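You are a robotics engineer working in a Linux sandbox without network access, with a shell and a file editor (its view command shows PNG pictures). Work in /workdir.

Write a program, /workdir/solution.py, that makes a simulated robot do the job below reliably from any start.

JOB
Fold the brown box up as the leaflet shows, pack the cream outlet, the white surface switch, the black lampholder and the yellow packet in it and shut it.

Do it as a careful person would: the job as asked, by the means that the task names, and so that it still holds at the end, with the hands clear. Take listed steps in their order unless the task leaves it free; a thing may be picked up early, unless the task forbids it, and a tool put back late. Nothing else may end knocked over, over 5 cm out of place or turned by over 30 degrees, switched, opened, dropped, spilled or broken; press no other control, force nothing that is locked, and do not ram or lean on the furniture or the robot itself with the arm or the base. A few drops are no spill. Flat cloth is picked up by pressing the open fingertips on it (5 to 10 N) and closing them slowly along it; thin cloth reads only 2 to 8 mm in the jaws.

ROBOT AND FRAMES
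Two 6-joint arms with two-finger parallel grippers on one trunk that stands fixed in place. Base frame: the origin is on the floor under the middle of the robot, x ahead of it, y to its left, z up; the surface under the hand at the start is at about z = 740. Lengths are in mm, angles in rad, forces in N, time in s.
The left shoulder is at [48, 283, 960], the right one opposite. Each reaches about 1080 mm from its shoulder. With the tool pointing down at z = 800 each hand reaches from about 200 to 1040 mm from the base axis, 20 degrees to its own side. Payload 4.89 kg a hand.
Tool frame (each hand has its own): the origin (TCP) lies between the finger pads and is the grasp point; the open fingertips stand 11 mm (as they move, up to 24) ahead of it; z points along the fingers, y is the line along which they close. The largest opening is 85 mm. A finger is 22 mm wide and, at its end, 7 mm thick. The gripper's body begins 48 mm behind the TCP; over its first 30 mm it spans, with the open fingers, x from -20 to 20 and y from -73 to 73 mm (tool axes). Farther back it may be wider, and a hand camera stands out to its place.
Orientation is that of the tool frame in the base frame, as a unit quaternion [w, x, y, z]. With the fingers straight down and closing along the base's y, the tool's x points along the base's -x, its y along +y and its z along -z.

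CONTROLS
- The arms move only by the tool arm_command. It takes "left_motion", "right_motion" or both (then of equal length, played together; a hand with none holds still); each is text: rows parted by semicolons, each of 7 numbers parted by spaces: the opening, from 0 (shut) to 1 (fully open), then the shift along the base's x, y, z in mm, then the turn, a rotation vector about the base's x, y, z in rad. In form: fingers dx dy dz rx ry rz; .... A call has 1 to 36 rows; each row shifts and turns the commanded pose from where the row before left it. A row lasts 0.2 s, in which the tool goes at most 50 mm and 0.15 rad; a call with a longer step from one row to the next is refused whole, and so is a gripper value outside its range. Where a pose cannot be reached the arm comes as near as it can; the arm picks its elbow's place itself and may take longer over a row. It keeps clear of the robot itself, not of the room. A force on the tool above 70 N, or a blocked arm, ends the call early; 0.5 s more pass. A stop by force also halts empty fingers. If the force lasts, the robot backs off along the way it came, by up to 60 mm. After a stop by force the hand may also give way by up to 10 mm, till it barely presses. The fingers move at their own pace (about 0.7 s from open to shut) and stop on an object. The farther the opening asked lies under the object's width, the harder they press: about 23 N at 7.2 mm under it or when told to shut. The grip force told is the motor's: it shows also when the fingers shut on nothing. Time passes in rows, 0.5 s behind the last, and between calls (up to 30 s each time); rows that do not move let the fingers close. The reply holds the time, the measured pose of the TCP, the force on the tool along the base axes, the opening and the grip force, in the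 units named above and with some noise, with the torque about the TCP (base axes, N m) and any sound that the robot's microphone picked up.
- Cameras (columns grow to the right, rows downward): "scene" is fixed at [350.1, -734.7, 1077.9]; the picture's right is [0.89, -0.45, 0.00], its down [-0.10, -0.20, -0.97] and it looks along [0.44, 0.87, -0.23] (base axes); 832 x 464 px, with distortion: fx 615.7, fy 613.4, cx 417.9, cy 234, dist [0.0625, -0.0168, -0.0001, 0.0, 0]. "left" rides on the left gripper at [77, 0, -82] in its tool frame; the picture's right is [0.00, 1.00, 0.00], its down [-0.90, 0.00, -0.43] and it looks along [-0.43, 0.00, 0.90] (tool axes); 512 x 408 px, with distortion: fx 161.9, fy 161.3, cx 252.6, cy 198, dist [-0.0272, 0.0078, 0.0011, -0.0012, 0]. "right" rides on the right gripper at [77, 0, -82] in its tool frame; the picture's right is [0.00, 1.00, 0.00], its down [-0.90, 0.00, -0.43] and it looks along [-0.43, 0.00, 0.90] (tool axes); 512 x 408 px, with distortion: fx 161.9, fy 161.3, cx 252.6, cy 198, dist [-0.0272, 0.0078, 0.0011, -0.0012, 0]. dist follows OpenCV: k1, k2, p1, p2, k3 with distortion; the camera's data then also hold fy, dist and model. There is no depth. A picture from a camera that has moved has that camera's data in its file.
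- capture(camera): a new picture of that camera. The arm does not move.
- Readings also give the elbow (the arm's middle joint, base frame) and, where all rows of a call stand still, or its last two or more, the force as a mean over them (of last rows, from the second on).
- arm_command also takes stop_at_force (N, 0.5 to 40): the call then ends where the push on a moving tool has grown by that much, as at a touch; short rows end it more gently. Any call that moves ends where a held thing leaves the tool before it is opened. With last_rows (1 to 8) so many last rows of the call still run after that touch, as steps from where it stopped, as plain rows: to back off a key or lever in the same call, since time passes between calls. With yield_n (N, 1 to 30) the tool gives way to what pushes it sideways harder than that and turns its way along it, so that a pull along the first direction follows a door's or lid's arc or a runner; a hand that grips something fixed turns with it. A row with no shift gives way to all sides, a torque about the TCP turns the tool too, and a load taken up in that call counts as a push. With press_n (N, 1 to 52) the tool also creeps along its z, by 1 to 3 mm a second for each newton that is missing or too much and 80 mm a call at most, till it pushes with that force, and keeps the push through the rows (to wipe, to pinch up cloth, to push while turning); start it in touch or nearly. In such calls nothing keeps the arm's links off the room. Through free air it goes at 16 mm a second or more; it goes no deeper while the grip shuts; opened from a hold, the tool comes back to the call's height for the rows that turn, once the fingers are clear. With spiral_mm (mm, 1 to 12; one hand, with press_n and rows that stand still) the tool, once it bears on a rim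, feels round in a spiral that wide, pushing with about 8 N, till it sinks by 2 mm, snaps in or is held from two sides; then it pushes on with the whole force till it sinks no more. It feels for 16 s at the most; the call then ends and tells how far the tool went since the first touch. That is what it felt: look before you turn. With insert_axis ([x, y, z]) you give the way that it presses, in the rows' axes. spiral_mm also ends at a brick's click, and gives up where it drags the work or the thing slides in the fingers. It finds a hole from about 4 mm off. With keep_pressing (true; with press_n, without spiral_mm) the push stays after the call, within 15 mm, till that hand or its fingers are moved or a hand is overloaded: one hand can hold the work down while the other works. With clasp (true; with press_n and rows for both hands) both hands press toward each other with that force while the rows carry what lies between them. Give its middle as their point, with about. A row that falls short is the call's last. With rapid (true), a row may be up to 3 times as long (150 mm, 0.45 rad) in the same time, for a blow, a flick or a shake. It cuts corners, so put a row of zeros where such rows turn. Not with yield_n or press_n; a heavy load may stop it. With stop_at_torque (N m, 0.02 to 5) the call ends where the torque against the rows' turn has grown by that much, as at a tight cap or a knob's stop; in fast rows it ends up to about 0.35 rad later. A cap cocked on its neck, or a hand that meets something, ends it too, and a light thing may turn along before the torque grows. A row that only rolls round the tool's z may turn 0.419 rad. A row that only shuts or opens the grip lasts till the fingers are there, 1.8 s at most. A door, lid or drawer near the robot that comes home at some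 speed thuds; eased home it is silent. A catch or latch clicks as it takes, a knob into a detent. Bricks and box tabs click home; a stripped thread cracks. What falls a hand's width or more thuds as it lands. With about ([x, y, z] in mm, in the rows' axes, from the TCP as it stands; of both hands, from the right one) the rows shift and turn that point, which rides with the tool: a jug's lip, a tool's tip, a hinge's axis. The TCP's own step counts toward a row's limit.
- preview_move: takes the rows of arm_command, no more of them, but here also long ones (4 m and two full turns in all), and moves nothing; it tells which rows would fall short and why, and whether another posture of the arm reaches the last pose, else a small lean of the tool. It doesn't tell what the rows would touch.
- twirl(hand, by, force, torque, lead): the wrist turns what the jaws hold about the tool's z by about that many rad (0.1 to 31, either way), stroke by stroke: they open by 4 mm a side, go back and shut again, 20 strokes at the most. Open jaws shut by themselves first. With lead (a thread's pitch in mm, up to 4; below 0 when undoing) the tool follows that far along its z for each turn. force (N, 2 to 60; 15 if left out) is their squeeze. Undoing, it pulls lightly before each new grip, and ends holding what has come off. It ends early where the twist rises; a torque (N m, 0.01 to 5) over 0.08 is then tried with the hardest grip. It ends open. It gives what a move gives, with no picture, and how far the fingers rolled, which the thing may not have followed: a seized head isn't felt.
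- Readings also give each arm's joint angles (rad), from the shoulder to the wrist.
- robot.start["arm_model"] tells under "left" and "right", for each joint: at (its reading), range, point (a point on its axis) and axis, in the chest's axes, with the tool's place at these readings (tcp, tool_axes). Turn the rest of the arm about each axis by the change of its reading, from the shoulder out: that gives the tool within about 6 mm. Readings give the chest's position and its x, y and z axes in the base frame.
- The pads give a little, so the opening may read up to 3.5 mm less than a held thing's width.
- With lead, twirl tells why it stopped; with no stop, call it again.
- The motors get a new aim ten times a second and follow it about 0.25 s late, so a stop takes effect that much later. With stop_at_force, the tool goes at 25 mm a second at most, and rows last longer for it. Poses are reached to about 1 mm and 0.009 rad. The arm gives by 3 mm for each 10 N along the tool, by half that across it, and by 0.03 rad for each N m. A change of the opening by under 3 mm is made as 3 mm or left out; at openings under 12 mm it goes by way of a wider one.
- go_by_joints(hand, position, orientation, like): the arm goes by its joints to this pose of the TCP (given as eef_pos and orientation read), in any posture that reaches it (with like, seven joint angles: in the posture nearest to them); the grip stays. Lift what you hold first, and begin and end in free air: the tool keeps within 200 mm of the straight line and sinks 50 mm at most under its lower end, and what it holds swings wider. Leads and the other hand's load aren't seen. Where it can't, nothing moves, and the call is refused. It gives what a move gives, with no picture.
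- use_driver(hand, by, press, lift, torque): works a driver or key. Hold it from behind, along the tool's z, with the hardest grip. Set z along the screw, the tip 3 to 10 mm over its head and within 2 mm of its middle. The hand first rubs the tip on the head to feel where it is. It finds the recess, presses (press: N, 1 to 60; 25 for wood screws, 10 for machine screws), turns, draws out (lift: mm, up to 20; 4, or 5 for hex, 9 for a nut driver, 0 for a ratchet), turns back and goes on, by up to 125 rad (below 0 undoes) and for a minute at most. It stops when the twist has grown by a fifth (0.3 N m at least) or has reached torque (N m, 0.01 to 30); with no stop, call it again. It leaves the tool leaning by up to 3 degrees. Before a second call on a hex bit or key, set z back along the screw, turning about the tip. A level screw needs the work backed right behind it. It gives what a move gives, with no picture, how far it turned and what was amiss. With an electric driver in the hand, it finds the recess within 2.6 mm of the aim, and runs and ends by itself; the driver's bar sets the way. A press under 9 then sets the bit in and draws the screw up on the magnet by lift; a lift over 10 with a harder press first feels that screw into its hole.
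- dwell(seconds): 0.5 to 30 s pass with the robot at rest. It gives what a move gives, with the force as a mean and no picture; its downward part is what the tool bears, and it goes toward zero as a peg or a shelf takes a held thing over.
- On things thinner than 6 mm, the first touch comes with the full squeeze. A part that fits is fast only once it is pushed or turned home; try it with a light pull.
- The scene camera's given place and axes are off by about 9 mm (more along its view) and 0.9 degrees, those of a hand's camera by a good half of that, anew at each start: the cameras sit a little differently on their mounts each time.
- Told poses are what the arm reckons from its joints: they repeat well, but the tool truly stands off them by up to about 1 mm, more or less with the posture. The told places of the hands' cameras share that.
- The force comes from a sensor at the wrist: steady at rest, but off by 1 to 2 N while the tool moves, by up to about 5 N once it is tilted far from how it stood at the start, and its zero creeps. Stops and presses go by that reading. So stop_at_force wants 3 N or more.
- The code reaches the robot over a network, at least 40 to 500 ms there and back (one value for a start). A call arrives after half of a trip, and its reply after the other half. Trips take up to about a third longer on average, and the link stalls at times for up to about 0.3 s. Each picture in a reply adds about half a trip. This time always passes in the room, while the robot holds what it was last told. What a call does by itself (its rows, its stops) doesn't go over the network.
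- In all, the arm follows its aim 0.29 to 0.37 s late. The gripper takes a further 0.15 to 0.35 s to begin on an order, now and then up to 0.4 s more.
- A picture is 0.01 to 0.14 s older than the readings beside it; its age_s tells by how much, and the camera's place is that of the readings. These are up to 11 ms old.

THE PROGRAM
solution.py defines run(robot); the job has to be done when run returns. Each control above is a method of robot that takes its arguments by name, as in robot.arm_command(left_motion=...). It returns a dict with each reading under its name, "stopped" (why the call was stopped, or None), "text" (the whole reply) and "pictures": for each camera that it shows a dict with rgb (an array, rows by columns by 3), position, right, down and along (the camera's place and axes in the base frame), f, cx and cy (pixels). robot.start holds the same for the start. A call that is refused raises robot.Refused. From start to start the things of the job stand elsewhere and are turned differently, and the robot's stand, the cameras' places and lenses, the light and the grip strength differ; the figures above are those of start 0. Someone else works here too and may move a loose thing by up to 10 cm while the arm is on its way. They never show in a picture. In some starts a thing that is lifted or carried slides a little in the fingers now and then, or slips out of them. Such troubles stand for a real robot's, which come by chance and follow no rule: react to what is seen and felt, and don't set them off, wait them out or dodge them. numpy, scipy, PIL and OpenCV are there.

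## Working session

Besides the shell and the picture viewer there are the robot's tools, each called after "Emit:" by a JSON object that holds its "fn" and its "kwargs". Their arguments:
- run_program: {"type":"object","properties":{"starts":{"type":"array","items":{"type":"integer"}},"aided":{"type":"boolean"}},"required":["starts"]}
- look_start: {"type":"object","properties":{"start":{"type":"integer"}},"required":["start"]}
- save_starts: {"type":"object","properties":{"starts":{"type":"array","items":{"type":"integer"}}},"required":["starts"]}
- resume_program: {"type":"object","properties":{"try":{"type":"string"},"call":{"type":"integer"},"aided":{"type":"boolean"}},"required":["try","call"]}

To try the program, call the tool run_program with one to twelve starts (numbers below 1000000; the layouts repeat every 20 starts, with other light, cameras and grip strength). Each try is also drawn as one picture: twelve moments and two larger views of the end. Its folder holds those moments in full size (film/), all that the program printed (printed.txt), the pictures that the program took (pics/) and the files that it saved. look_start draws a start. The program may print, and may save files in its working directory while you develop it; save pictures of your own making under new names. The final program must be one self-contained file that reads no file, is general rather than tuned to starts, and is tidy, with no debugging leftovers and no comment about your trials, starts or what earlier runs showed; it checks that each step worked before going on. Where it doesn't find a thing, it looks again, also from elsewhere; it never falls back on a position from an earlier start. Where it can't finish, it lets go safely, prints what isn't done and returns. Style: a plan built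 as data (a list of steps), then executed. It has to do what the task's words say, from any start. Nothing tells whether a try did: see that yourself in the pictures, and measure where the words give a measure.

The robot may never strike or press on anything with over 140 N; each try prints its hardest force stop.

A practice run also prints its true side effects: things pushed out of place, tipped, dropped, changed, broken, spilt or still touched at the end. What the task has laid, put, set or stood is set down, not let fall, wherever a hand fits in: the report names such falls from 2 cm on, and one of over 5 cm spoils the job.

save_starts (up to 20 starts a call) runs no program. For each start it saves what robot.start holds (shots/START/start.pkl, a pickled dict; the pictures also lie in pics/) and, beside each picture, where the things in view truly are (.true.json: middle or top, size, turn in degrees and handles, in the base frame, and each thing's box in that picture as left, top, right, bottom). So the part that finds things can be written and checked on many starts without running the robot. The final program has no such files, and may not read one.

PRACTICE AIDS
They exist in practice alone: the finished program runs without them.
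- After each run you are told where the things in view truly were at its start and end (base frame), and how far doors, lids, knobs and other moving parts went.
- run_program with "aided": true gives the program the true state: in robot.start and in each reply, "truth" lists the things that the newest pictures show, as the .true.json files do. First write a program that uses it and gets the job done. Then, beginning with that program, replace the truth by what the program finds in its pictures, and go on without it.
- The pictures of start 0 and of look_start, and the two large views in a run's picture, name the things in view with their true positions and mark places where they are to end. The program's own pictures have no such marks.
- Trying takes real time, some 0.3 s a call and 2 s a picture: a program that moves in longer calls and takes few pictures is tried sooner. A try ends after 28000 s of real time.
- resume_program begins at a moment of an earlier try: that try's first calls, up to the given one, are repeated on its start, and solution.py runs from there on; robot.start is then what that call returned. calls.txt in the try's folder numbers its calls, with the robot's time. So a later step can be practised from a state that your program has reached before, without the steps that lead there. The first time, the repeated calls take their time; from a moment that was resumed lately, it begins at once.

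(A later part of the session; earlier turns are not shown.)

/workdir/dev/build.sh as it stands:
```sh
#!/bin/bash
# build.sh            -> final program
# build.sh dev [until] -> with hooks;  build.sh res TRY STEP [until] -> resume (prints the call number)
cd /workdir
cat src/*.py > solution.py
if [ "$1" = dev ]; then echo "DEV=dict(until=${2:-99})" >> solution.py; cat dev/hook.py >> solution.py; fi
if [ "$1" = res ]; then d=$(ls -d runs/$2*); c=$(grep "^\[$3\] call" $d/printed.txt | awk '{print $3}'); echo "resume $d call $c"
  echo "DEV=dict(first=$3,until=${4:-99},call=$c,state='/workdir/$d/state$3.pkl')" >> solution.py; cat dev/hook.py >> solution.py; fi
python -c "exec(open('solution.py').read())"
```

```bash
cd /workdir; cat runs/060_start16/trace.txt | cut -c1-200; cp -r src my/src_v060
```

```text
601 1173s seconds l(0,230,130.1 r-0 l0,-0 w0) f[0,2,1] r(40,-38,79.3 r0 l0,0 w85) f[0,0,0] F89 T89 Ls89 Rs89 Lb87 Rb88 B38 lid13 Lw90 Rw94 
[16] call 601 1173s margin 9
602 1175s  l(0,230,218.5 r0 l0,-0 w0) f[0,1,0]  
603 1178s  l(-79,130,217.9 r-90 l15,-0 w76) f[-1,1,0] r(-80,-120,130.7 r0 l-30,-0 w50) f[0,2,-1]  
604 1180s  r(-80,-46,129.5 r-0 l-30,0 w50) f[-1,1,-1]  
605 1181s  r(-81,-45,114.7 r0 l-30,-0 w50) f[0,1,0]  
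606 1184s stop_at_force r(-80,-45,61.5 r0 l-30,-0 w50) f[0,1,0]  
607 1186s stop_at_force r(-80,-45,52.6 r0 l-30,-0 w50) f[-1,1,0]  STOP
608 1188s press_n insert_axis keep_pressing r(-80,-44,51.5 r0 l-31,-0 w52) f[-2,-2,19]  
609 1190s  l(206,131,218.4 r-90 l15,-0 w76) f[-1,1,1] fl65 
610 1191s  l(207,35,218.7 r-90 l15,-0 w76) f[-1,2,1]  
  612 at [537.7 282.5  -9.6] moved [-0.7  0.3  0.2] err [-0.6  0.   0.2]  c0.001 1s
613 1193s  l(203,34,217.8 r-90 l15,0 w76) f[-1,1,1] I90 
614 1195s  l(202,35,135.6 r-90 l15,-0 w76) f[-2,1,1]  
615 1203s  l(-23,36,159.3 r-90 l15,-0 w76) f[-1,0,1] lid37 
616 1206s stop_at_force l(-40,35,141.2 r-90 l15,-0 w76) f[0,1,2] Lb90 lid46 
617 1207s  l(-37,36,140.3 r-90 l15,-0 w68) f[-1,1,1]  
618 1209s  l(-33,36,139.6 r-90 l15,-0 w60) f[-2,1,1]  
619 1210s  l(-29,36,138.8 r-90 l15,-0 w54) f[-1,1,1]  
620 1211s  r(-94,-47,56.5 r0 l-29,-0 w50) f[-1,2,-1]  STOP
621 1212s  r(-95,-45,67.3 r0 l-30,-0 w50) f[-1,1,-2]  
622 1214s  r(-110,-170,109.6 r0 l-30,-0 w40) f[-1,2,-1] B90 
623 1216s  r(120,-171,110.6 r0 l0,-25 w40) f[0,0,0] Rb90 fl66 
624 1217s  r(120,-100,69.1 r0 l0,-25 w40) f[0,0,0]  
625 1218s  r(120,5,30.2 r-0 l-0,-25 w40) f[0,0,-1]  
626 1220s  r(94,5,30.6 r-0 l-0,-25 w40) f[2,1,0]  
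627 1231s stop_at_force l(-52,36,62.9 r-90 l-15,-0 w42) f[1,0,0] lid82 fl95 
628 1232s stop_at_force l(-55,36,61.4 r-90 l-11,-0 w42) f[0,0,2]  
629 1234s stop_at_force l(-55,35,51.9 r-90 l-0,-0 w42) f[-1,1,4] lid90 fl90 
630 1244s seconds l(-55,35,51.8 r-90 l-0,-0 w42) f[-1,1,5] r(94,5,30.3 r-0 l-0,-25 w40) f[2,1,0]  
631 1247s  r(120,5,30.2 r0 l0,-25 w40) f[0,0,-1] B89 
632 1248s  r(120,-100,70.5 r0 l0,-25 w40) f[1,1,0]  
633 1250s  r(120,-170,110.3 r-0 l-0,-25 w40) f[0,1,-1]  
634 1252s  l(-55,35,76.9 r-90 l-1,-0 w42) f[-1,1,0]  
635 1256s  l(-55,35,249.6 r-90 l-1,-0 w42) f[-1,1,0]  
636 1257s  l(-55,200,250.3 r-90 l-1,-0 w42) f[-1,0,0]  
637 1261s  l(20,199,129.2 r-0 l0,0 w0) f[0,0,0]  
638 1262s  r(120,-170,130.0 r0 l0,-25 w40) f[0,0,-1]  
639 1263s  r(120,-201,129.9 r0 l0,-25 w40) f[1,0,-1]  
640 1265s  r(20,-200,129.4 r-0 l-0,0 w0) f[1,0,0]  
643 1266s  l(-45,159,130.3 r-0 l-0,-0 w0) f[0,2,0] r(-45,-160,130.5 r-0 l-0,-0 w0) f[0,0,0]  
  645 at [538.1 282.8 -10.2] moved [ 0.4  0.3 -0.6] err [ 1.  -0.1 -0. ] B90 lid89/91 c0.000 2s
646 1270s  l(-47,159,249.6 r0 l-0,0 w0) f[-1,0,0]  
647 1272s  r(-44,-161,250.1 r1 l0,-0 w0) f[0,0,0]  
```

View /workdir/runs/060_start16/film.png

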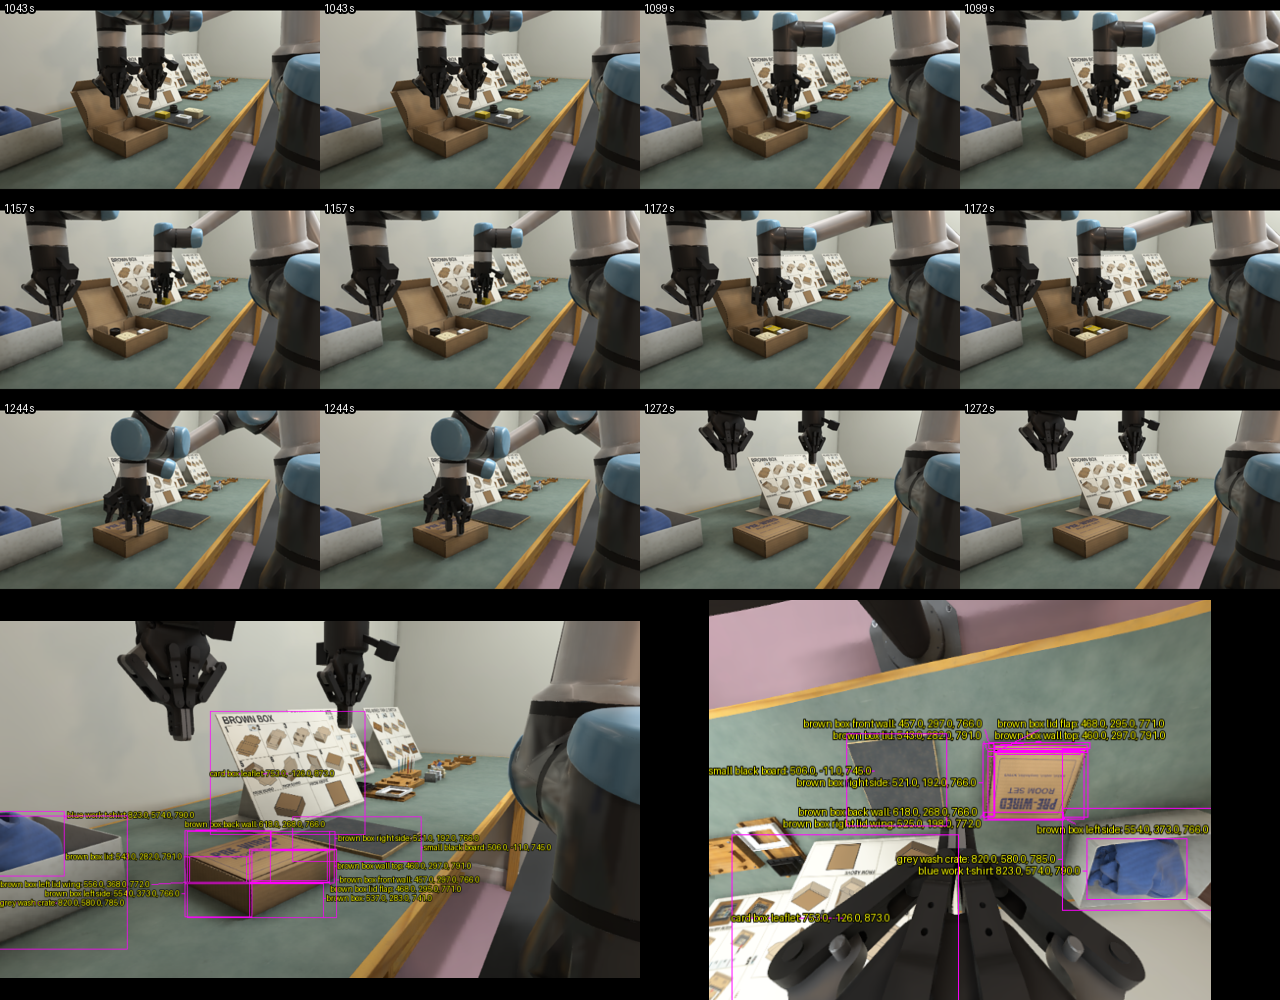

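```bash
cd /workdir && dev/build.sh dev
```

```text
(no output)
```

Emit:
{"fn": "run_program", "kwargs": {"starts": [100,111,106,101], "aided": true}}

```text
start 100: the program ran to its end; ended at 1623 s after 679 calls; force stops 0; side effects: none; picture: runs/061_start100/film.png
truly, at the start (base frame, mm): brown box middle [719.0, 238.0, 741.0], turned -98.0 degrees; cream outlet middle [730.0, -35.0, 765.0], turned -90.0 degrees; brown box inside top [721.0, 238.0, 743.0], turned -98.0 degrees; white surface switch middle [730.0, -127.0, 763.0], turned -90.0 degrees; black lampholder middle [625.0, -35.0, 766.0], turned -90.0 degrees; yellow packet middle [625.0, -127.0, 761.0], turned -90.0 degrees; brown box inner wall middle [559.0, 262.0, 741.0], turned to -0.0 degrees (shut 90.0, open 0.0); small black board middle [680.0, -80.0, 745.0], turned -90.0 degrees; brown box wall top middle [586.0, 258.0, 741.0], turned to -0.0 degrees (shut 90.0, open 0.0); brown box front wall middle [614.0, 254.0, 741.0], turned to -0.0 degrees (shut 90.0, open 0.0); brown box left front ear middle [630.0, 368.0, 741.0], turned to -0.0 degrees (shut 90.0, open 0.0); brown box right front ear middle [596.0, 139.0, 741.0], turned to -0.0 degrees (shut 90.0, open 0.0); brown box left side middle [736.0, 353.0, 741.0], turned to 0.0 degrees (shut 90.0, open 0.0); brown box right side middle [702.0, 123.0, 741.0], turned to 0.0 degrees (shut 90.0, open 0.0)
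truly, at the end (base frame, mm): brown box middle [591.0, 226.0, 741.0], turned -99.0 degrees; brown box left lid wing middle [607.0, 312.0, 772.0], turned to 89.9 degrees (shut 90.0, open 0.0); brown box right lid wing middle [581.0, 141.0, 772.0], turned to 91.6 degrees (shut 90.0, open 0.0); brown box left side middle [605.0, 317.0, 766.0], turned to 89.2 degrees (shut 90.0, open 0.0); brown box right side middle [578.0, 136.0, 766.0], turned to 89.2 degrees (shut 90.0, open 0.0); brown box right front ear middle [504.0, 176.0, 766.0], turned to 89.6 degrees (shut 90.0, open 0.0); brown box wall top middle [514.0, 238.0, 791.0], turned to 89.2 degrees (shut 90.0, open 0.0); brown box lid middle [597.0, 226.0, 791.0], turned to 90.7 degrees (shut 90.0, open 0.0); brown box lid flap middle [521.0, 237.0, 770.0], turned to 89.3 degrees (shut 90.0, open 0.0); brown box front wall middle [511.0, 239.0, 766.0], turned to 89.4 degrees (shut 90.0, open 0.0); brown box back wall middle [672.0, 214.0, 766.0], turned to 89.3 degrees (shut 90.0, open 0.0); small black board middle [680.0, -80.0, 745.0], turned -90.0 degrees
truly, parts that move: brown box inner wall turns from 90 (shut) to 0 (open) degrees: -0 at the start, -1.2 to 108.8 on the way, 89.9 at the end; brown box wall top turns from 90 (shut) to 0 (open) degrees: -0 at the start, -0.6 to 97.4 on the way, 89.2 at the end; brown box front wall turns from 90 (shut) to 0 (open) degrees: -0 at the start, -0 to 91.5 on the way, 89.4 at the end; brown box left front ear turns from 90 (shut) to 0 (open) degrees: -0 at the start, -0 to 155.2 on the way, 89.6 at the end; brown box right front ear turns from 90 (shut) to 0 (open) degrees: -0 at the start, -0 to 156.1 on the way, 89.6 at the end; brown box left side turns from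 90 (shut) to 0 (open) degrees: 0 at the start, 0 to 134.1 on the way, 89.2 at the end; brown box right side turns from 90 (shut) to 0 (open) degrees: 0 at the start, 0 to 133.9 on the way, 89.2 at the end; brown box back wall turns from 90 (shut) to 0 (open) degrees: -0 at the start, -0 to 90.5 on the way, 89.3 at the end
ved [ 1.7 -0.2 -0. ] err [ 0.1 -0.6 -0.3] Ls80/80 c0.001 1s
done: raise the left side
[2] call 95 237s margin -17
  105 at [615.8 201.2   5.6] moved [ 5.9  5.4 -2.5] err [-0.1 -0.8 -0.2]  c0.000 0s
  114 at [600.  190.3   8.4] moved [ 3.  -0.5 -1.6] err [-0.1 -0.3 -0. ]  c0.000 0s
  152 at [600.7 191.4   8.5] moved [ 0.9  1.2 -0. ] err [ 0.  -0.4  0.1] Lf85/88 Lb90/88 c0.001 3s
done: turn in the left ears
[3] call 153 376s margin 23
  191 at [601.6 191.2   8.5] moved [ 1.  -0.3 -0. ] err [ 0.2 -0.6  0.1] Rf90/89 Rb90/89 c0.000 4s
done: turn in the right ears
[4] call 192 473s margin 26
  228 at [605.2 193.2   8.5] moved [3.4 1.3 0. ] err [-0.1 -0.6  0.1] F44/44 T44/42 c0.000 3s
done: raise the front wall
[5] call 229 570s margin 30
roll in the inner wall: the inner wall jams in the jaws
  257 at [606.1 193.5   8.7] moved [ 0.9 -0.9  0.2] err [ 0.2 -0.7 -0.1] Rs89/80 Ls89/80 F52/52 T49/51 I23/20 c0.000 7s
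  287> heard: click, click
  301 at [606.  194.9   8.8] moved [ 0.2 -0.1  0.4] err [-0.8 -0.6  0.1] F91/89 T12/89 I93/90 c0.000 8s
done: roll in the inner wall
[6] call 302 742s margin 8
  344 at [607.8 195.4   8.8] moved [ 0.8 -0.2  0.1] err [-0.4 -0.8 -0. ] B33 lid26 c0.000 4s
done: raise the back wall
[7] call 345 854s margin 32
  372 at [608.3 195.9   8.8] moved [-0.1 -0.6  0.2] err [-0.5 -0.5  0.1] B2/2 lid5 c0.000 4s
done: lay the lid down
[8] call 373 918s margin -19
  383 at [614.4 194.5  -2.4] moved [ 6.  -1.4  2.9] err [ 0.1 -0.1 -0.2]  c0.000 0s
  392 at [592.  223.6  -8.1] moved [ 3.  -4.3  1.9] err [-0.   0.  -0.1]  c0.000 0s
  437 at [589.  224.2  -8.9] moved [-1.8 -3.2  1.2] err [-0.1 -0.5  0.2] fl68/67 c0.000 2s
done: fold the flap
[9] call 438 1079s margin 8
  472 at [590.3 224.4  -9.1] moved [ 0.9 -0.1 -0.2] err [-0.1 -0.3 -0. ] Lw93/93 c0.000 2s
done: fold the left wing
[10] call 473 1171s margin 10
  507 at [591.5 224.4  -8.9] moved [ 1.1 -0.3  0.3] err [ 0.4 -0.2 -0.1] Rw92/92 c0.000 1s
done: fold the right wing
[11] call 508 1263s margin 16
  537 at [591.5 225.7  -8.5] moved [0.3 0.5 0.2] err [-0.4 -0.6  0.3] B37 lid12 c0.000 4s
done: stand the lid up
[12] call 538 1341s margin 16
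done: pack the cream outlet
[13] call 562 1383s margin 16
done: pack the white surface switch
[14] call 587 1427s margin 16
done: pack the black lampholder
[15] call 610 1466s margin 16
done: pack the yellow packet
[16] call 633 1507s margin 16
  677 at [591.8 226.2  -8.6] moved [ 0.6  0.2 -0.1] err [ 0.5 -0.1  0.4] B90 lid90/91 c0.000 4s
done: shut the lid

start 111: the program ran to its end; ended at 1683 s after 725 calls; force stops 0; side effects: none; picture: runs/061_start111/film.png
truly, at the start (base frame, mm): brown box middle [685.0, 244.0, 741.0], turned 30.0 degrees; cream outlet middle [532.0, -76.0, 765.0], turned 8.0 degrees; brown box inside top [684.0, 245.0, 743.0], turned 30.0 degrees; white surface switch middle [624.0, -63.0, 763.0], turned 8.0 degrees; black lampholder middle [546.0, -180.0, 766.0], turned 8.0 degrees; yellow packet middle [638.0, -167.0, 761.0], turned 8.0 degrees; white face plate middle [740.0, -495.0, 757.0], turned -90.0 degrees; brown box left back ear middle [532.0, 278.0, 741.0], turned to 0.0 degrees (shut 90.0, open 0.0); card box leaflet middle [919.0, -187.0, 873.0], turned -108.0 degrees; black module frame middle [860.0, -495.0, 761.0], turned -90.0 degrees; brown box left side middle [584.0, 186.0, 741.0], turned to 0.0 degrees (shut 90.0, open 0.0); brown box left lid wing middle [488.0, 374.0, 741.0], turned to 0.0 degrees (shut 90.0, open 0.0); brown box back wall middle [632.0, 336.0, 741.0], turned to -0.0 degrees (shut 90.0, open 0.0); small black board middle [584.0, -119.0, 745.0], turned 8.0 degrees; brown box lid middle [581.0, 424.0, 741.0], turned to -0.0 degrees (shut 90.0, open 0.0); brown box left front ear middle [638.0, 93.0, 741.0], turned to -0.0 degrees (shut 90.0, open 0.0)
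truly, at the end (base frame, mm): brown box middle [563.0, 179.0, 741.0], turned -78.0 degrees; brown box right lid wing middle [582.0, 94.0, 771.0], turned to 90.6 degrees (shut 90.0, open 0.0); brown box left lid wing middle [547.0, 265.0, 771.0], turned to 89.8 degrees (shut 90.0, open 0.0); brown box right side middle [582.0, 89.0, 766.0], turned to 89.2 degrees (shut 90.0, open 0.0); brown box left side middle [544.0, 269.0, 766.0], turned to 89.2 degrees (shut 90.0, open 0.0); brown box wall top middle [486.0, 163.0, 791.0], turned to 89.0 degrees (shut 90.0, open 0.0); brown box lid middle [568.0, 180.0, 790.0], turned to 90.2 degrees (shut 90.0, open 0.0); brown box lid flap middle [493.0, 164.0, 770.0], turned to 89.9 degrees (shut 90.0, open 0.0); brown box front wall middle [483.0, 162.0, 766.0], turned to 89.4 degrees (shut 90.0, open 0.0); small black board middle [584.0, -119.0, 745.0], turned 8.0 degrees; brown box back wall middle [643.0, 196.0, 766.0], turned to 89.9 degrees (shut 90.0, open 0.0)
truly, parts that move: brown box left back ear turns from 90 (shut) to 0 (open) degrees: 0 at the start, 0 to 155.2 on the way, 89.6 at the end; brown box left side turns from 90 (shut) to 0 (open) degrees: 0 at the start, 0 to 133.2 on the way, 89.2 at the end; brown box left lid wing turns from 90 (shut) to 0 (open) degrees: 0 at the start, 0 to 155 on the way, 89.8 at the end; brown box back wall turns from 90 (shut) to 0 (open) degrees: -0 at the start, -0 to 90.5 on the way, 89.9 at the end; brown box lid turns from 90 (shut) to 0 (open) degrees: -0 at the start, -0.1 to 90.2 on the way, 90.2 at the end; brown box left front ear turns from 90 (shut) to 0 (open) degrees: -0 at the start, -0 to 156 on the way, 89.6 at the end; brown box front wall turns from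 90 (shut) to 0 (open) degrees: -0 at the start, -0 to 91.2 on the way, 89.4 at the end; brown box right side turns from 90 (shut) to 0 (open) degrees: 0 at the start, 0 to 134 on the way, 89.2 at the end
67.1  15.1] moved [ 2.8 -2.4  5.1] err [0.2 0.1 0.1]  c0.000 0s
  94 at [550.3 177.2  11.1] moved [ 1.3 -2.9  1.1] err [0.1 0.2 0.1]  c0.000 0s
  127 at [551.3 177.5  11.1] moved [ 0.4  0.6 -0.1] err [0.3 0.5 0.2] Rs80/80 c0.000 1s
done: raise the right side
[1] call 128 317s margin 21
  161 at [552.4 177.6  11.3] moved [ 0.7 -0.1 -0.1] err [ 0.4  0.4 -0.1] Ls79/79 c0.000 1s
done: raise the left side
[2] call 162 402s margin 21
  200 at [553.2 179.   11.4] moved [ 0.7  1.2 -0.2] err [0.2 0.6 0. ] Lf84/89 Lb89/88 c0.000 3s
done: turn in the left ears
[3] call 201 493s margin 16
  239 at [554.  177.8  11.4] moved [ 0.4 -0.3  0.2] err [-0.  -0.3  0. ] Lf84/89 Rf91/89 Rb89/89 c0.000 3s
done: turn in the right ears
[4] call 240 582s margin 23
  276 at [556.8 179.3  11.3] moved [ 3.3  0.8 -0.2] err [-0.  -0.5 -0. ] Lf84/89 F43/44 T45/42 c0.000 3s
done: raise the front wall
[5] call 277 676s margin 26
  305> heard: click, click
  319 at [557.8 180.5  11.5] moved [ 1.  -0.6  0.5] err [-0.2 -0.3  0.1] Lf84/90 F91/89 T44/89 I96/90 c0.000 7s
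done: roll in the inner wall
[6] call 320 772s margin 11
  362 at [560.3 180.2  10.6] moved [ 1.9 -1.3 -0.8] err [ 0.2  0.1 -0.1] Lf84/90 B30 lid28 c0.000 3s
done: raise the back wall
[7] call 363 876s margin 30
  390 at [560.8 180.7  10.6] moved [-0.  -0.   0.1] err [ 0.  -0.4  0. ] Lf84/90 B2/2 lid5 c0.000 3s
done: lay the lid down
[8] call 391 936s margin 23
  427 at [560.3 179.9  11.3] moved [-0.3 -2.   0.9] err [0.3 1.1 0. ] fl69/68 c0.000 2s
done: fold the flap
[9] call 428 1023s margin 1
  462 at [560.8 178.5  11.2] moved [-0.9 -1.5 -0.2] err [-0.2  0.5 -0. ] Lf84/90 Lw93/93 c0.000 1s
done: fold the left wing
[10] call 463 1111s margin 30
fold the right wing: the edge does not come up
  513 at [561.9 178.2  11.5] moved [ 1.7 -0.1  0.3] err [-0.2  0.2  0.2] Rw1/0 c0.000 2s
  555 at [562.8 178.3  11.6] moved [ 1.3 -0.3  0.4] err [ 0.   0.7 -0.1] Rw91/91 c0.000 2s
done: fold the right wing
[11] call 556 1340s margin 29
  585 at [563.  178.8  12. ] moved [1.5 0.8 0.1] err [-0. -0. -0.] Lf84/90 B38 lid10 c0.000 4s
done: stand the lid up
[12] call 586 1415s margin 31
done: pack the cream outlet
[13] call 610 1456s margin 31
done: pack the white surface switch
[14] call 633 1494s margin 31
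done: pack the black lampholder
[15] call 656 1532s margin 31
done: pack the yellow packet
[16] call 679 1571s margin 31
  723 at [563.2 179.6  11.8] moved [ 0.5 -0.3 -0.2] err [ 0.5  0.6 -0.2] Lf84/90 B91 lid88/90 c0.000 5s
done: shut the lid

start 106: the program ran to its end; ended at 1427 s after 666 calls; force stops 0; side effects: none; picture: runs/061_start106/film.png
truly, at the start (base frame, mm): brown box middle [572.0, 191.0, 741.0], turned -83.0 degrees; cream outlet middle [442.0, -70.0, 765.0], turned 24.0 degrees; brown box inside top [574.0, 191.0, 743.0], turned -83.0 degrees; white surface switch middle [526.0, -33.0, 763.0], turned 24.0 degrees; black lampholder middle [484.0, -166.0, 766.0], turned 24.0 degrees; yellow packet middle [568.0, -129.0, 761.0], turned 24.0 degrees; brown box left back ear middle [664.0, 318.0, 741.0], turned to 0.0 degrees (shut 90.0, open 0.0); brown box left lid wing middle [769.0, 321.0, 741.0], turned to 0.0 degrees (shut 90.0, open 0.0); brown box lid middle [778.0, 215.0, 741.0], turned to -0.0 degrees (shut 90.0, open 0.0); brown box back wall middle [678.0, 203.0, 741.0], turned to -0.0 degrees (shut 90.0, open 0.0); brown box left side middle [559.0, 306.0, 741.0], turned to 0.0 degrees (shut 90.0, open 0.0); blue work t-shirt middle [873.0, 524.0, 790.0], its own corners (two of the hem, then the upper outer ends) [[972.0, 481.0, 746.0], [940.0, 499.0, 745.0], [971.0, 564.0, 774.0], [970.0, 549.0, 748.0]], the middle of its top edge [815.0, 546.0, 822.0], 12% lying open; small black board middle [503.0, -98.0, 745.0], turned 24.0 degrees; brown box lid flap middle [874.0, 226.0, 741.0], turned to -0.0 degrees (shut 90.0, open 0.0); grey wash crate middle [870.0, 530.0, 785.0], turned -90.0 degrees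; card box leaflet middle [789.0, -197.0, 873.0], turned -85.0 degrees
truly, at the end (base frame, mm): brown box middle [467.0, 185.0, 741.0], turned -83.0 degrees; brown box left lid wing middle [459.0, 271.0, 772.0], turned to 89.8 degrees (shut 90.0, open 0.0); brown box right lid wing middle [480.0, 99.0, 772.0], turned to 91.8 degrees (shut 90.0, open 0.0); brown box right side middle [478.0, 93.0, 766.0], turned to 89.2 degrees (shut 90.0, open 0.0); brown box left side middle [456.0, 276.0, 766.0], turned to 89.2 degrees (shut 90.0, open 0.0); brown box wall top middle [389.0, 175.0, 791.0], turned to 88.9 degrees (shut 90.0, open 0.0); brown box lid middle [473.0, 185.0, 790.0], turned to 90.6 degrees (shut 90.0, open 0.0); brown box lid flap middle [397.0, 176.0, 770.0], turned to 89.4 degrees (shut 90.0, open 0.0); brown box front wall middle [386.0, 175.0, 766.0], turned to 89.4 degrees (shut 90.0, open 0.0); small black board middle [503.0, -98.0, 745.0], turned 24.0 degrees; brown box back wall middle [548.0, 194.0, 766.0], turned to 89.4 degrees (shut 90.0, open 0.0); card box leaflet middle [789.0, -197.0, 873.0], turned -85.0 degrees
truly, parts that move: brown box left back ear turns from 90 (shut) to 0 (open) degrees: 0 at the start, 0 to 159 on the way, 89.6 at the end; brown box left lid wing turns from 90 (shut) to 0 (open) degrees: 0 at the start, 0 to 155.2 on the way, 89.8 at the end; brown box lid turns from 90 (shut) to 0 (open) degrees: -0 at the start, -0.1 to 90.6 on the way, 90.6 at the end; brown box back wall turns from 90 (shut) to 0 (open) degrees: -0 at the start, -0 to 90.5 on the way, 89.4 at the end; brown box left side turns from 90 (shut) to 0 (open) degrees: 0 at the start, 0 to 134.1 on the way, 89.2 at the end; brown box lid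 flap turns from 90 (shut) to 0 (open) degrees: -0 at the start, -1.3 to 111.7 on the way, 89.4 at the end; brown box right lid wing turns from 90 (shut) to 0 (open) degrees: 0 at the start, 0 to 153.8 on the way, 91.8 at the end; brown box right back ear turns from 90 (shut) to 0 (open) degrees: 0 at the start, 0 to 156.5 on the way, 89.5 at the end
/88 Rb90/88 c0.000 3s
done: turn in the right ears
[4] call 183 401s margin 31
  219 at [472.3 171.5   6.7] moved [ 2.7  2.  -0.2] err [ 0.  -0.3 -0.3] F47/46 T42/40 c0.000 4s
done: raise the front wall
[5] call 220 490s margin 10
  247> heard: click, click
  261 at [472.8 171.9   6.9] moved [0.2 0.4 0.1] err [-1.2 -1.1 -0. ] F91/89 T51/89 I90/90 c0.000 8s
done: roll in the inner wall
[6] call 262 582s margin -19
  272 at [469.  164.7  12. ] moved [ 4.   0.7 -3. ] err [-0.4 -0.2 -0.1]  c0.000 0s
  314 at [470.7 164.   11.6] moved [ 1.1 -0.8 -0.4] err [-0.6 -0.6 -0.1] B33 lid24 c0.000 5s
done: raise the back wall
[7] call 315 706s margin 26
  342 at [471.5 164.6  11.7] moved [-0.1 -0.5  0.1] err [-0.3 -0.8 -0. ] B1/2 lid5 c0.000 3s
done: lay the lid down
[8] call 343 764s margin 9
  387 at [469.7 162.5  12.8] moved [-1.5 -2.7  1.2] err [-0.7  0.6 -0.3] fl67/65 c0.000 3s
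done: fold the flap
[9] call 388 868s margin 13
  422 at [470.4 161.9  12.8] moved [ 0.7  0.1 -0.2] err [-0.2 -0.  -0.1] Lw93/93 c0.000 2s
done: fold the left wing
[10] call 423 947s margin -59
  433 at [462.1 181.4  20.3] moved [ 5.1 -4.5 -4.7] err [-0.4 -0.4 -0. ]  c0.000 0s
  442 at [460.7 184.3  23.4] moved [ 3.7 -1.6 -1.6] err [0.3 0.1 0. ]  c0.000 0s
  451 at [458.4 183.6  23.3] moved [-2.3 -0.7 -0.1] err [-2.7 -1.2  0. ] B1/6 c0.000 0s
  476 at [460.4 184.5  23.2] moved [ 2.   0.9 -0.1] err [-0.3  0.  -0. ] Rw92/92 c0.000 2s
done: fold the right wing
[11] call 477 1071s margin 10
  506 at [461.8 185.3  23.5] moved [ 2.5  1.7 -0.2] err [-0.4 -0.5  0.2] B38 lid11 c0.000 3s
done: stand the lid up
[12] call 507 1139s margin -22
  518 at [474.7 180.4  10.4] moved [ 9.7 -4.8  5.4] err [-0.5 -0.5 -0.3]  c0.000 0s
  526 at [468.1 184.5   6.9] moved [ 3.1 -0.8  1.9] err [-0.9 -0.5 -0.1]  c0.000 0s
done: pack the cream outlet
[13] call 550 1218s margin 22
done: pack the white surface switch
[14] call 573 1252s margin 22
  587 at [465.8 182.9   6.9] moved [-2.4 -1.6 -0. ] err [-3.3 -2.1 -0.1] B28/37 c0.024 1s
  594 at [465.4 183.6   6.8] moved [-2.8 -1.  -0. ] err [-3.7 -1.5 -0.1]  c0.027 1s
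done: pack the black lampholder
[15] call 596 1287s margin 22
  610 at [465.9 182.9   6.8] moved [-2.2 -1.7 -0. ] err [-3.1 -2.1 -0.1]  c0.021 1s
  617 at [465.9 183.5   6.8] moved [-2.2 -1.1 -0. ] err [-3.1 -1.5 -0.1] lid18/9 c0.022 1s
done: pack the yellow packet
[16] call 619 1322s margin 22
  664 at [467.5 184.5   6.8] moved [-0.7 -0.3 -0.2] err [ 0.5 -0.1 -0.2] B91 lid88/91 c0.000 4s
done: shut the lid

start 101: the program ran to its end; ended at 1362 s after 633 calls; force stops 0; side effects: none; picture: runs/061_start101/film.png
truly, at the start (base frame, mm): brown box middle [487.0, 47.0, 741.0], turned -92.0 degrees; cream outlet middle [578.0, -187.0, 765.0], turned -99.0 degrees; brown box inside top [488.0, 47.0, 743.0], turned -92.0 degrees; white surface switch middle [563.0, -277.0, 763.0], turned -99.0 degrees; black lampholder middle [474.0, -169.0, 766.0], turned -99.0 degrees; yellow packet middle [459.0, -260.0, 761.0], turned -99.0 degrees; brown box lid middle [694.0, 41.0, 741.0], turned to -0.0 degrees (shut 90.0, open 0.0); brown box back wall middle [593.0, 44.0, 741.0], turned to -0.0 degrees (shut 90.0, open 0.0); brown box right lid wing middle [694.0, -65.0, 741.0], turned to 0.0 degrees (shut 90.0, open 0.0); brown box right back ear middle [589.0, -72.0, 741.0], turned to 0.0 degrees (shut 90.0, open 0.0); brown box left lid wing middle [700.0, 146.0, 741.0], turned to 0.0 degrees (shut 90.0, open 0.0); brown box left back ear middle [596.0, 160.0, 741.0], turned to 0.0 degrees (shut 90.0, open 0.0); brown box lid flap middle [790.0, 38.0, 741.0], turned to -0.0 degrees (shut 90.0, open 0.0); white face plate middle [590.0, -645.0, 757.0], turned -90.0 degrees; brown box right side middle [483.0, -69.0, 741.0], turned to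 0.0 degrees (shut 90.0, open 0.0); brown box left side middle [490.0, 163.0, 741.0], turned to 0.0 degrees (shut 90.0, open 0.0)
truly, at the end (base frame, mm): brown box middle [428.0, 18.0, 741.0], turned -77.0 degrees; brown box left lid wing middle [410.0, 103.0, 772.0], turned to 89.5 degrees (shut 90.0, open 0.0); brown box right lid wing middle [448.0, -66.0, 772.0], turned to 93.0 degrees (shut 90.0, open 0.0); brown box right side middle [448.0, -72.0, 766.0], turned to 89.2 degrees (shut 90.0, open 0.0); brown box left side middle [408.0, 108.0, 766.0], turned to 89.2 degrees (shut 90.0, open 0.0); brown box left front ear middle [338.0, 62.0, 766.0], turned to 89.6 degrees (shut 90.0, open 0.0); brown box wall top middle [351.0, 1.0, 791.0], turned to 89.0 degrees (shut 90.0, open 0.0); brown box lid middle [433.0, 19.0, 790.0], turned to 90.1 degrees (shut 90.0, open 0.0); brown box lid flap middle [358.0, 2.0, 770.0], turned to 90.1 degrees (shut 90.0, open 0.0); brown box front wall middle [348.0, 0.0, 766.0], turned to 89.4 degrees (shut 90.0, open 0.0); small black board middle [521.0, -223.0, 745.0], turned -99.0 degrees; brown box back wall middle [507.0, 36.0, 766.0], turned to 89.9 degrees (shut 90.0, open 0.0)
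truly, parts that move: brown box lid turns from 90 (shut) to 0 (open) degrees: -0 at the start, -0 to 90.1 on the way, 90.1 at the end; brown box back wall turns from 90 (shut) to 0 (open) degrees: -0 at the start, -0 to 90.5 on the way, 89.9 at the end; brown box right lid wing turns from 90 (shut) to 0 (open) degrees: 0 at the start, 0 to 155.5 on the way, 93 at the end; brown box right back ear turns from 90 (shut) to 0 (open) degrees: 0 at the start, 0 to 157.4 on the way, 89.6 at the end; brown box left lid wing turns from 90 (shut) to 0 (open) degrees: 0 at the start, 0 to 155.6 on the way, 89.5 at the end; brown box left back ear turns from 90 (shut) to 0 (open) degrees: 0 at the start, -0.1 to 157 on the way, 89.6 at the end; brown box lid flap turns from 90 (shut) to 0 (open) degrees: -0 at the start, -0 to 115.3 on the way, 90.1 at the end; brown box right side turns from 90 (shut) to 0 (open) degrees: 0 at the start, 0 to 131.9 on the way, 89.2 at the end
.7] err [-0.8  0.5  0.3] edge 275 board [ 526. -223.   80.]
[0] call 27 54s margin -10
  37 at [507.9  65.6  -1.8] moved [-1.1 -5.5 -1.8] err [-0.5  0.2  0. ]  c0.000 0s
  70 at [509.   66.8  -1.8] moved [ 0.7  1.5 -0.1] err [-0.2  0.4  0. ] Rs78/78 c0.000 1s
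done: raise the right side
[1] call 71 159s margin 25
  104 at [509.6  67.   -1.7] moved [ 1.   0.8 -0.1] err [-0.4  0.6  0.1] Ls81/80 c0.000 2s
done: raise the left side
[2] call 105 241s margin 8
  143 at [510.3  68.1  -1.6] moved [ 1.2  1.6 -0.1] err [-0.4  0.7  0.2] Lf89/88 Lb89/89 c0.000 3s
done: turn in the left ears
[3] call 144 327s margin 27
  182 at [510.8  67.1  -1.9] moved [ 0.6 -0.  -0.1] err [-0.1  0.5 -0.1] Rf90/88 Rb89/89 c0.000 2s
done: turn in the right ears
[4] call 183 412s margin 16
  219 at [513.4  68.1  -2.1] moved [ 2.8  1.1 -0.1] err [-0.1  0.3  0.1] F41/40 T48/45 c0.000 4s
done: raise the front wall
[5] call 220 502s margin 25
  251> heard: click, click
  265 at [513.6  68.7  -1.7] moved [0.6 0.5 0.4] err [-0.7  0.1  0.1] F91/89 T40/89 I86/90 c0.000 8s
done: roll in the inner wall
[6] call 266 598s margin -109
  276 at [428.8  26.   10.4] moved [ 7.8  5.2 -4.6] err [-0.7  0.2  0.1]  c0.000 0s
  285 at [423.7  17.8  13.3] moved [ 2.7 -2.9 -1.7] err [-0.3 -0.2  0.1]  c0.000 0s
  327 at [426.   17.5  12.6] moved [ 2.  -1.1 -0.7] err [-0.7  0.1  0.2] B30 lid27 c0.000 4s
done: raise the back wall
[7] call 328 741s margin 23
  355 at [426.7  17.8  12.5] moved [ 0.1 -0.6  0.1] err [-0.3  0.2  0.1] B1/2 lid5 c0.000 5s
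done: lay the lid down
[8] call 356 799s margin 9
  392 at [426.3  16.8  13. ] moved [ 0.3 -1.8  0.7] err [-0.3 -0.2  0.1] fl69/68 c0.000 2s
done: fold the flap
[9] call 393 883s margin 24
  427 at [426.7  16.7  12.9] moved [ 1.  -0.1  0.1] err [ 0.  -0.3  0. ] Lw94/93 c0.000 2s
done: fold the left wing
[10] call 428 966s margin 13
  462 at [427.1  17.1  12.9] moved [0.7 0.6 0.1] err [-0.1  0.1 -0. ] Rw93/93 c0.000 2s
done: fold the right wing
[11] call 463 1050s margin 17
  492 at [427.5  18.   13.2] moved [ 1.3  1.4 -0.1] err [-0.4  0.1 -0. ] B38 lid11 c0.000 3s
done: stand the lid up
[12] call 493 1120s margin 20
done: pack the cream outlet
[13] call 517 1155s margin 20
done: pack the white surface switch
[14] call 540 1189s margin 20
done: pack the black lampholder
[15] call 563 1222s margin 20
done: pack the yellow packet
[16] call 586 1256s margin 20
  631 at [427.5  18.6  12.6] moved [ 0.1  0.2 -0.5] err [-0.5  0.6 -0.4] B90 lid88/90 c0.000 3s
done: shut the lid
```

```bash
cd /workdir && rm -rf my/src_v061 && cp -r src my/src_v061
ls -la --time-style=full-iso runs/061_*/printed.txt runs/061_*/state0.pkl
for d in runs/061_*; do echo == $d; grep -vE "^ +[0-9]+ at|^done|^\[" $d/printed.txt; grep spot $d/trace.txt | cut -c1-100 | awk '{printf "%s; ", $0} NR%3==0 {print ""}' | sed 's/  */ /g'; done
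awk '$1>=229 && $1<=290' runs/061_start100/trace.txt | cut -c1-170
```

```text
-rw-r--r-- 1 agent agent    2780 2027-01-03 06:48:24.146849905 +0000 runs/061_start100/printed.txt
-rw-r--r-- 1 agent agent 1568963 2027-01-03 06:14:11.583510334 +0000 runs/061_start100/state0.pkl
-rw-r--r-- 1 agent agent    2523 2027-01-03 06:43:38.786862720 +0000 runs/061_start101/printed.txt
-rw-r--r-- 1 agent agent 1568963 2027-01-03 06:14:08.945275842 +0000 runs/061_start101/state0.pkl
-rw-r--r-- 1 agent agent    3206 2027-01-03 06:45:24.158857988 +0000 runs/061_start106/printed.txt
-rw-r--r-- 1 agent agent 1568963 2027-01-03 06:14:07.744084897 +0000 runs/061_start106/state0.pkl
-rw-r--r-- 1 agent agent    3042 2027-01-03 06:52:39.662838430 +0000 runs/061_start111/printed.txt
-rw-r--r-- 1 agent agent 1568963 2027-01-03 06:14:11.277040721 +0000 runs/061_start111/state0.pkl
== runs/061_start100
survey [719.  237.4  -8.4] err [ 0.  -0.6 -0.4] edge 475 board [679.  -80.   90.8]
roll in the inner wall: the inner wall jams in the jaws
  287> heard: click, click
 543 spot cream [730.2 -34.7 24. -1.8] err [ 0.2 0.3 -1.8]; 546 spot cream [731.1 -35.4 24. -0.5] err [ 1.1 -0.4 -0.5]; 561 spot cream [572.4 258. 14. -7.2] err [ 3.4 -1. 0.8]; 
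 566 spot white [ 730.6 -127.7 22. 1.7] err [ 0.6 -0.7 1.7]; 569 spot white [751.1 -48. 22. -12.4] err [-2.9 -2. -9.4]; 571 spot white [755.3 -46.7 22. -2.2] err [ 1.3 -0.7 0.8]; 
 586 spot white [560. 190.4 12. -10.4] err [ 3. -0.6 -1.4]; 591 spot black [625.4 -35.6 24. 0.4] err [ 0.4 -0.6 0.4]; 594 spot black [623.9 -35.3 24. -0.5] err [-1.1 -0.3 -0.5]; 
 609 spot black [641.3 248.5 14. 0.4] err [ 0.3 -0.5 0.4]; 614 spot yello [ 626.3 -127.1 19. -0.4] err [ 1.3 -0.1 -0.4]; 617 spot yello [ 624.8 -127.3 19. 0.2] err [-0.2 -0.3 0.2]; 
 632 spot yello [628.4 180.7 9. -8.1] err [ 1.4 -0.3 -0.1]; == runs/061_start101
survey [485.9  47.1  -1.7] err [-0.8  0.5  0.3] edge 275 board [ 526. -223.   80.]
  251> heard: click, click
 498 spot cream [ 579. -186.1 24. -11.4] err [ 1. 0.9 -2.4]; 501 spot cream [ 579.6 -186.9 24. -8.7] err [1.6 0.1 0.3]; 516 spot cream [400. 43.1 14. 13.7] err [4. 1.1 0.7]; 
 521 spot white [ 563.9 -278. 22. -7.8] err [ 0.9 -1. 1.2]; 524 spot white [ 564.3 -277.5 22. -8.9] err [ 1.3 -0.5 0.1]; 539 spot white [411.7 -26. 12. 12.7] err [3.7 1. 0.7]; 
 544 spot black [ 474.8 -169.6 24. -0.1] err [ 0.8 -0.6 -0.1]; 547 spot black [ 473.3 -168.6 24. 0.1] err [-0.7 0.4 0.1]; 562 spot black [467.3 58.4 14. -0.3] err [ 0.3 0.4 -0.3]; 
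 567 spot yello [ 459.6 -259.6 19. -9.4] err [ 0.6 0.4 -0.4]; 570 spot yello [ 459.7 -260. 19. -8.9] err [0.7 0. 0.1]; 585 spot yello [476.6 -9.3 9. 12.4] err [ 1.6 0.7 -0.6]; 
== runs/061_start106
survey [571.6 190.2   6.7] err [-0.7 -0.8 -0.3] edge 327 board [506. -97.  24.]
  247> heard: click, click
 531 spot cream [441.7 -70.4 24. -65.9] err [-0.3 -0.4 0.1]; 534 spot cream [443.3 -72.8 24. -66.1] err [ 1.3 -2.8 -0.1]; 549 spot cream [440.3 214.2 14. 6. ] err [ 4.3 0.2 -1. ]; 
 554 spot white [526.4 -32.6 22. -66.7] err [ 0.4 0.4 -0.7]; 557 spot white [527.1 -35.1 22. -65.5] err [ 1.1 -2.1 0.5]; 572 spot white [446.3 141.1 12. 6.5] err [ 4.3 0.1 -0.5]; 
 577 spot black [ 484.7 -165.7 24. -0.2] err [ 0.7 0.3 -0.2]; 580 spot black [ 484. -166.2 24. 0.4] err [-0. -0.2 0.4]; 595 spot black [510.3 219.7 14. -0.4] err [ 0.3 -0.3 -0.4]; 
 600 spot yello [ 569.4 -129.6 19. -68.5] err [ 1.4 -0.6 -2.5]; 603 spot yello [ 569.4 -128.5 19. -64. ] err [1.4 0.5 2. ]; 618 spot yello [512.3 153.9 9. 6.1] err [ 2.3 -0.1 0.1]; 
== runs/061_start111
survey [685.  244.1 119.9] err [ 0.4  0.2 -0.1] edge 427 board [ 583.  -120.     6.8]
  305> heard: click, click
fold the right wing: the edge does not come up
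 591 spot cream [532.2 -74.6 24. -81.2] err [0.2 1.4 0.8]; 594 spot cream [532.9 -78. 24. -82.8] err [ 0.9 -2. -0.8]; 609 spot cream [534.7 204.4 14. 12. ] err [ 4.7 0.4 -0. ]; 
 614 spot white [624.8 -62.7 22. -82.3] err [ 0.8 0.3 -0.3]; 617 spot white [624. -65.5 22. -83. ] err [ 0. -2.5 -1. ]; 632 spot white [544.5 134.2 12. 12.5] err [3.5 1.2 0.5]; 
 637 spot black [ 546.6 -178.7 24. 0.1] err [0.6 1.3 0.1]; 640 spot black [ 545.5 -179. 24. 0.1] err [-0.5 1. 0.1]; 655 spot black [603.6 215.8 14. -0. ] err [ 0.6 -0.2 -0. ]; 
 660 spot yello [ 638.2 -167.8 19. -84.7] err [ 0.2 -0.8 -2.7]; 663 spot yello [ 637.2 -167. 19. -83.5] err [-0.8 -0. -1.5]; 678 spot yello [611.8 151.1 9. 12.2] err [1.8 1.1 0.2]; 
229 570s seconds l(-13,79,130.1 r-0 l0,-0 w0) f[0,0,0] r(-14,-81,129.6 r0 l0,0 w0) f[0,0,0]  
230 576s  l(45,130,130.8 r-90 l-10,0 w42) f[-1,0,0] r(44,-121,129.7 r135 l0,0 w30) f[-1,0,0]  
231 577s  r(45,-30,129.9 r135 l0,-0 w30) f[0,0,0]  
232 579s  r(44,-30,64.8 r135 l-0,-0 w30) f[-1,0,0]  
233 582s stop_at_force r(45,-31,13.0 r135 l-0,-0 w30) f[-1,0,0]  
234 585s stop_at_force r(45,-30,3.3 r135 l0,-0 w30) f[-1,0,1]  STOP
235 587s press_n insert_axis keep_pressing r(46,-29,2.5 r135 l-0,0 w32) f[-6,-3,36]  
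236 589s  l(-169,130,130.3 r-90 l-10,0 w42) f[0,0,0]  
237 591s  l(-169,30,129.6 r-90 l-10,-0 w42) f[-1,1,0]  
  239 at [605.1 194.3   8.4] moved [-0.   1.2 -0.1] err [-0.3  0.5  0. ]  c0.000 0s
240 594s  l(-170,30,113.6 r-90 l-10,0 w42) f[-1,0,0]  
241 595s  l(-169,31,62.2 r-90 l-10,0 w42) f[-1,0,0]  
242 603s  l(-63,30,38.2 r-90 l-26,0 w45) f[-2,3,11] F91 T88 I12 Ls91 Rs91 Lf106 Rf106 
243 605s  l(-63,31,38.1 r-90 l-18,0 w44) f[1,5,23] I14 
244 608s  l(-64,31,36.8 r-90 l-8,0 w42) f[2,3,31] T80 I33 Lf103 Rf103 
245 609s  l(-68,30,40.2 r-90 l-7,0 w31) f[-1,0,2] F89 T85 I30 Ls89 Rs89 Lf90 Rf90 STOP
246 611s  l(-64,31,130.4 r-90 l-8,0 w31) f[-1,0,0] F52 T51 I20 Ls80 Rs80 Lf88 Rf89 
247 613s  l(-63,119,129.7 r-90 l-8,0 w31) f[-1,0,0]  
248 617s  l(55,120,130.3 r0 l0,-0 w0) f[-1,0,0]  
249 619s  r(45,-31,91.6 r135 l-0,-0 w30) f[0,0,0]  STOP
250 620s  r(46,-31,129.6 r135 l-0,-0 w30) f[-1,0,0]  
251 622s  r(47,-120,130.6 r135 l0,0 w30) f[-1,0,-1]  
252 628s  r(54,-119,130.4 r-0 l0,0 w0) f[0,0,0]  
255 630s  l(-11,80,129.9 r-0 l0,0 w0) f[0,0,0] r(-10,-80,129.6 r-0 l0,0 w0) f[0,0,0]  
  257 at [606.1 193.5   8.7] moved [ 0.9 -0.9  0.2] err [ 0.2 -0.7 -0.1] Rs89/80 Ls89/80 F52/52 T49/51 I23/20 c0.000 7s
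258 644s  l(44,131,130.3 r-90 l-10,0 w42) f[0,-1,0] r(44,-120,130.1 r135 l0,0 w30) f[-1,1,0]  
259 646s  r(45,-30,130.3 r135 l0,-0 w30) f[0,0,0]  
260 647s  r(45,-30,64.5 r135 l0,-0 w30) f[0,0,0]  
261 650s stop_at_force r(46,-30,12.7 r135 l-0,0 w30) f[0,0,0]  
262 653s stop_at_force r(46,-30,2.9 r135 l-0,0 w30) f[-1,0,1]  STOP
263 655s press_n insert_axis keep_pressing r(46,-29,2.2 r135 l-0,0 w32) f[-6,-3,35]  
264 657s  l(-169,130,129.8 r-90 l-10,0 w42) f[0,0,0]  
265 659s  l(-170,30,129.7 r-90 l-10,-0 w42) f[-1,0,0]  
  267 at [605.9 195.    8.4] moved [-0.2  1.5 -0.3] err [-0.2  0.4 -0.3]  c0.000 0s
268 662s  l(-169,30,114.0 r-90 l-10,0 w42) f[-1,0,0]  
269 664s  l(-169,30,61.6 r-90 l-10,0 w42) f[-1,0,0]  
270 670s  l(-64,30,41.5 r-90 l-26,0 w44) f[-5,2,19] F92 T57 I38 Ls85 Rs85 Lf107 Rf107 
271 672s  l(-64,30,42.5 r-90 l-23,0 w38) f[-7,-1,5] T63 I34 STOP
272 674s  l(-65,29,26.9 r-90 l-16,-0 w36) f[-1,0,3] F89 T87 I40 Ls89 Rs89 Lf92 Rf92 STOP
273 675s  l(-66,30,28.0 r-90 l-16,-0 w36) f[-1,1,2] F87 Lf90 Rf90 
274 678s  l(-68,31,24.2 r-90 l-7,-0 w31) f[0,-1,3] F90 T96 STOP
275 679s  l(-69,30,23.8 r-90 l-7,-0 w32) f[1,1,4] I43 
276 682s  l(-70,30,22.2 r-90 l-0,0 w26) f[-1,-2,2] I52 STOP
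277 683s  l(-70,30,21.8 r-90 l-0,-0 w25) f[1,0,6]  
278 686s  l(-69,30,7.9 r-90 l-0,-0 w30) f[2,0,3] I58 
279 688s  l(-70,29,7.3 r-90 l-0,0 w26) f[6,-1,1] I63 
280 690s  l(-72,30,7.7 r-90 l-1,0 w21) f[8,-2,0] F89 T84 I81 
281 693s  l(-76,30,7.5 r-90 l-0,-0 w14) f[9,-2,0] T71 I102 
282 695s  l(-78,30,7.7 r-90 l-0,0 w9) f[10,-3,0] I109 
283 698s  l(-79,30,7.4 r-90 l-0,0 w22) f[0,-1,0] T76 I103 
284 701s  l(-79,30,114.5 r-90 l0,-0 w22) f[0,0,0]  
285 703s  l(-77,31,115.5 r-90 l-0,0 w0) f[0,-1,0]  
286 706s stop_at_force l(-78,30,61.2 r-90 l0,-0 w0) f[0,0,1]  
287 708s stop_at_force l(-78,29,52.7 r-90 l0,-0 w0) f[-1,-2,3] T81 I98 STOP
  287> heard: click, click
288 710s press_n insert_axis l(-76,29,51.3 r-90 l-0,-0 w0) f[-3,4,30] F91 T89 I90 
289 712s  l(-78,29,117.8 r-90 l0,0 w0) f[0,0,0]  
290 713s  l(-76,29,130.8 r-90 l-0,-0 w0) f[0,-1,0]  
```

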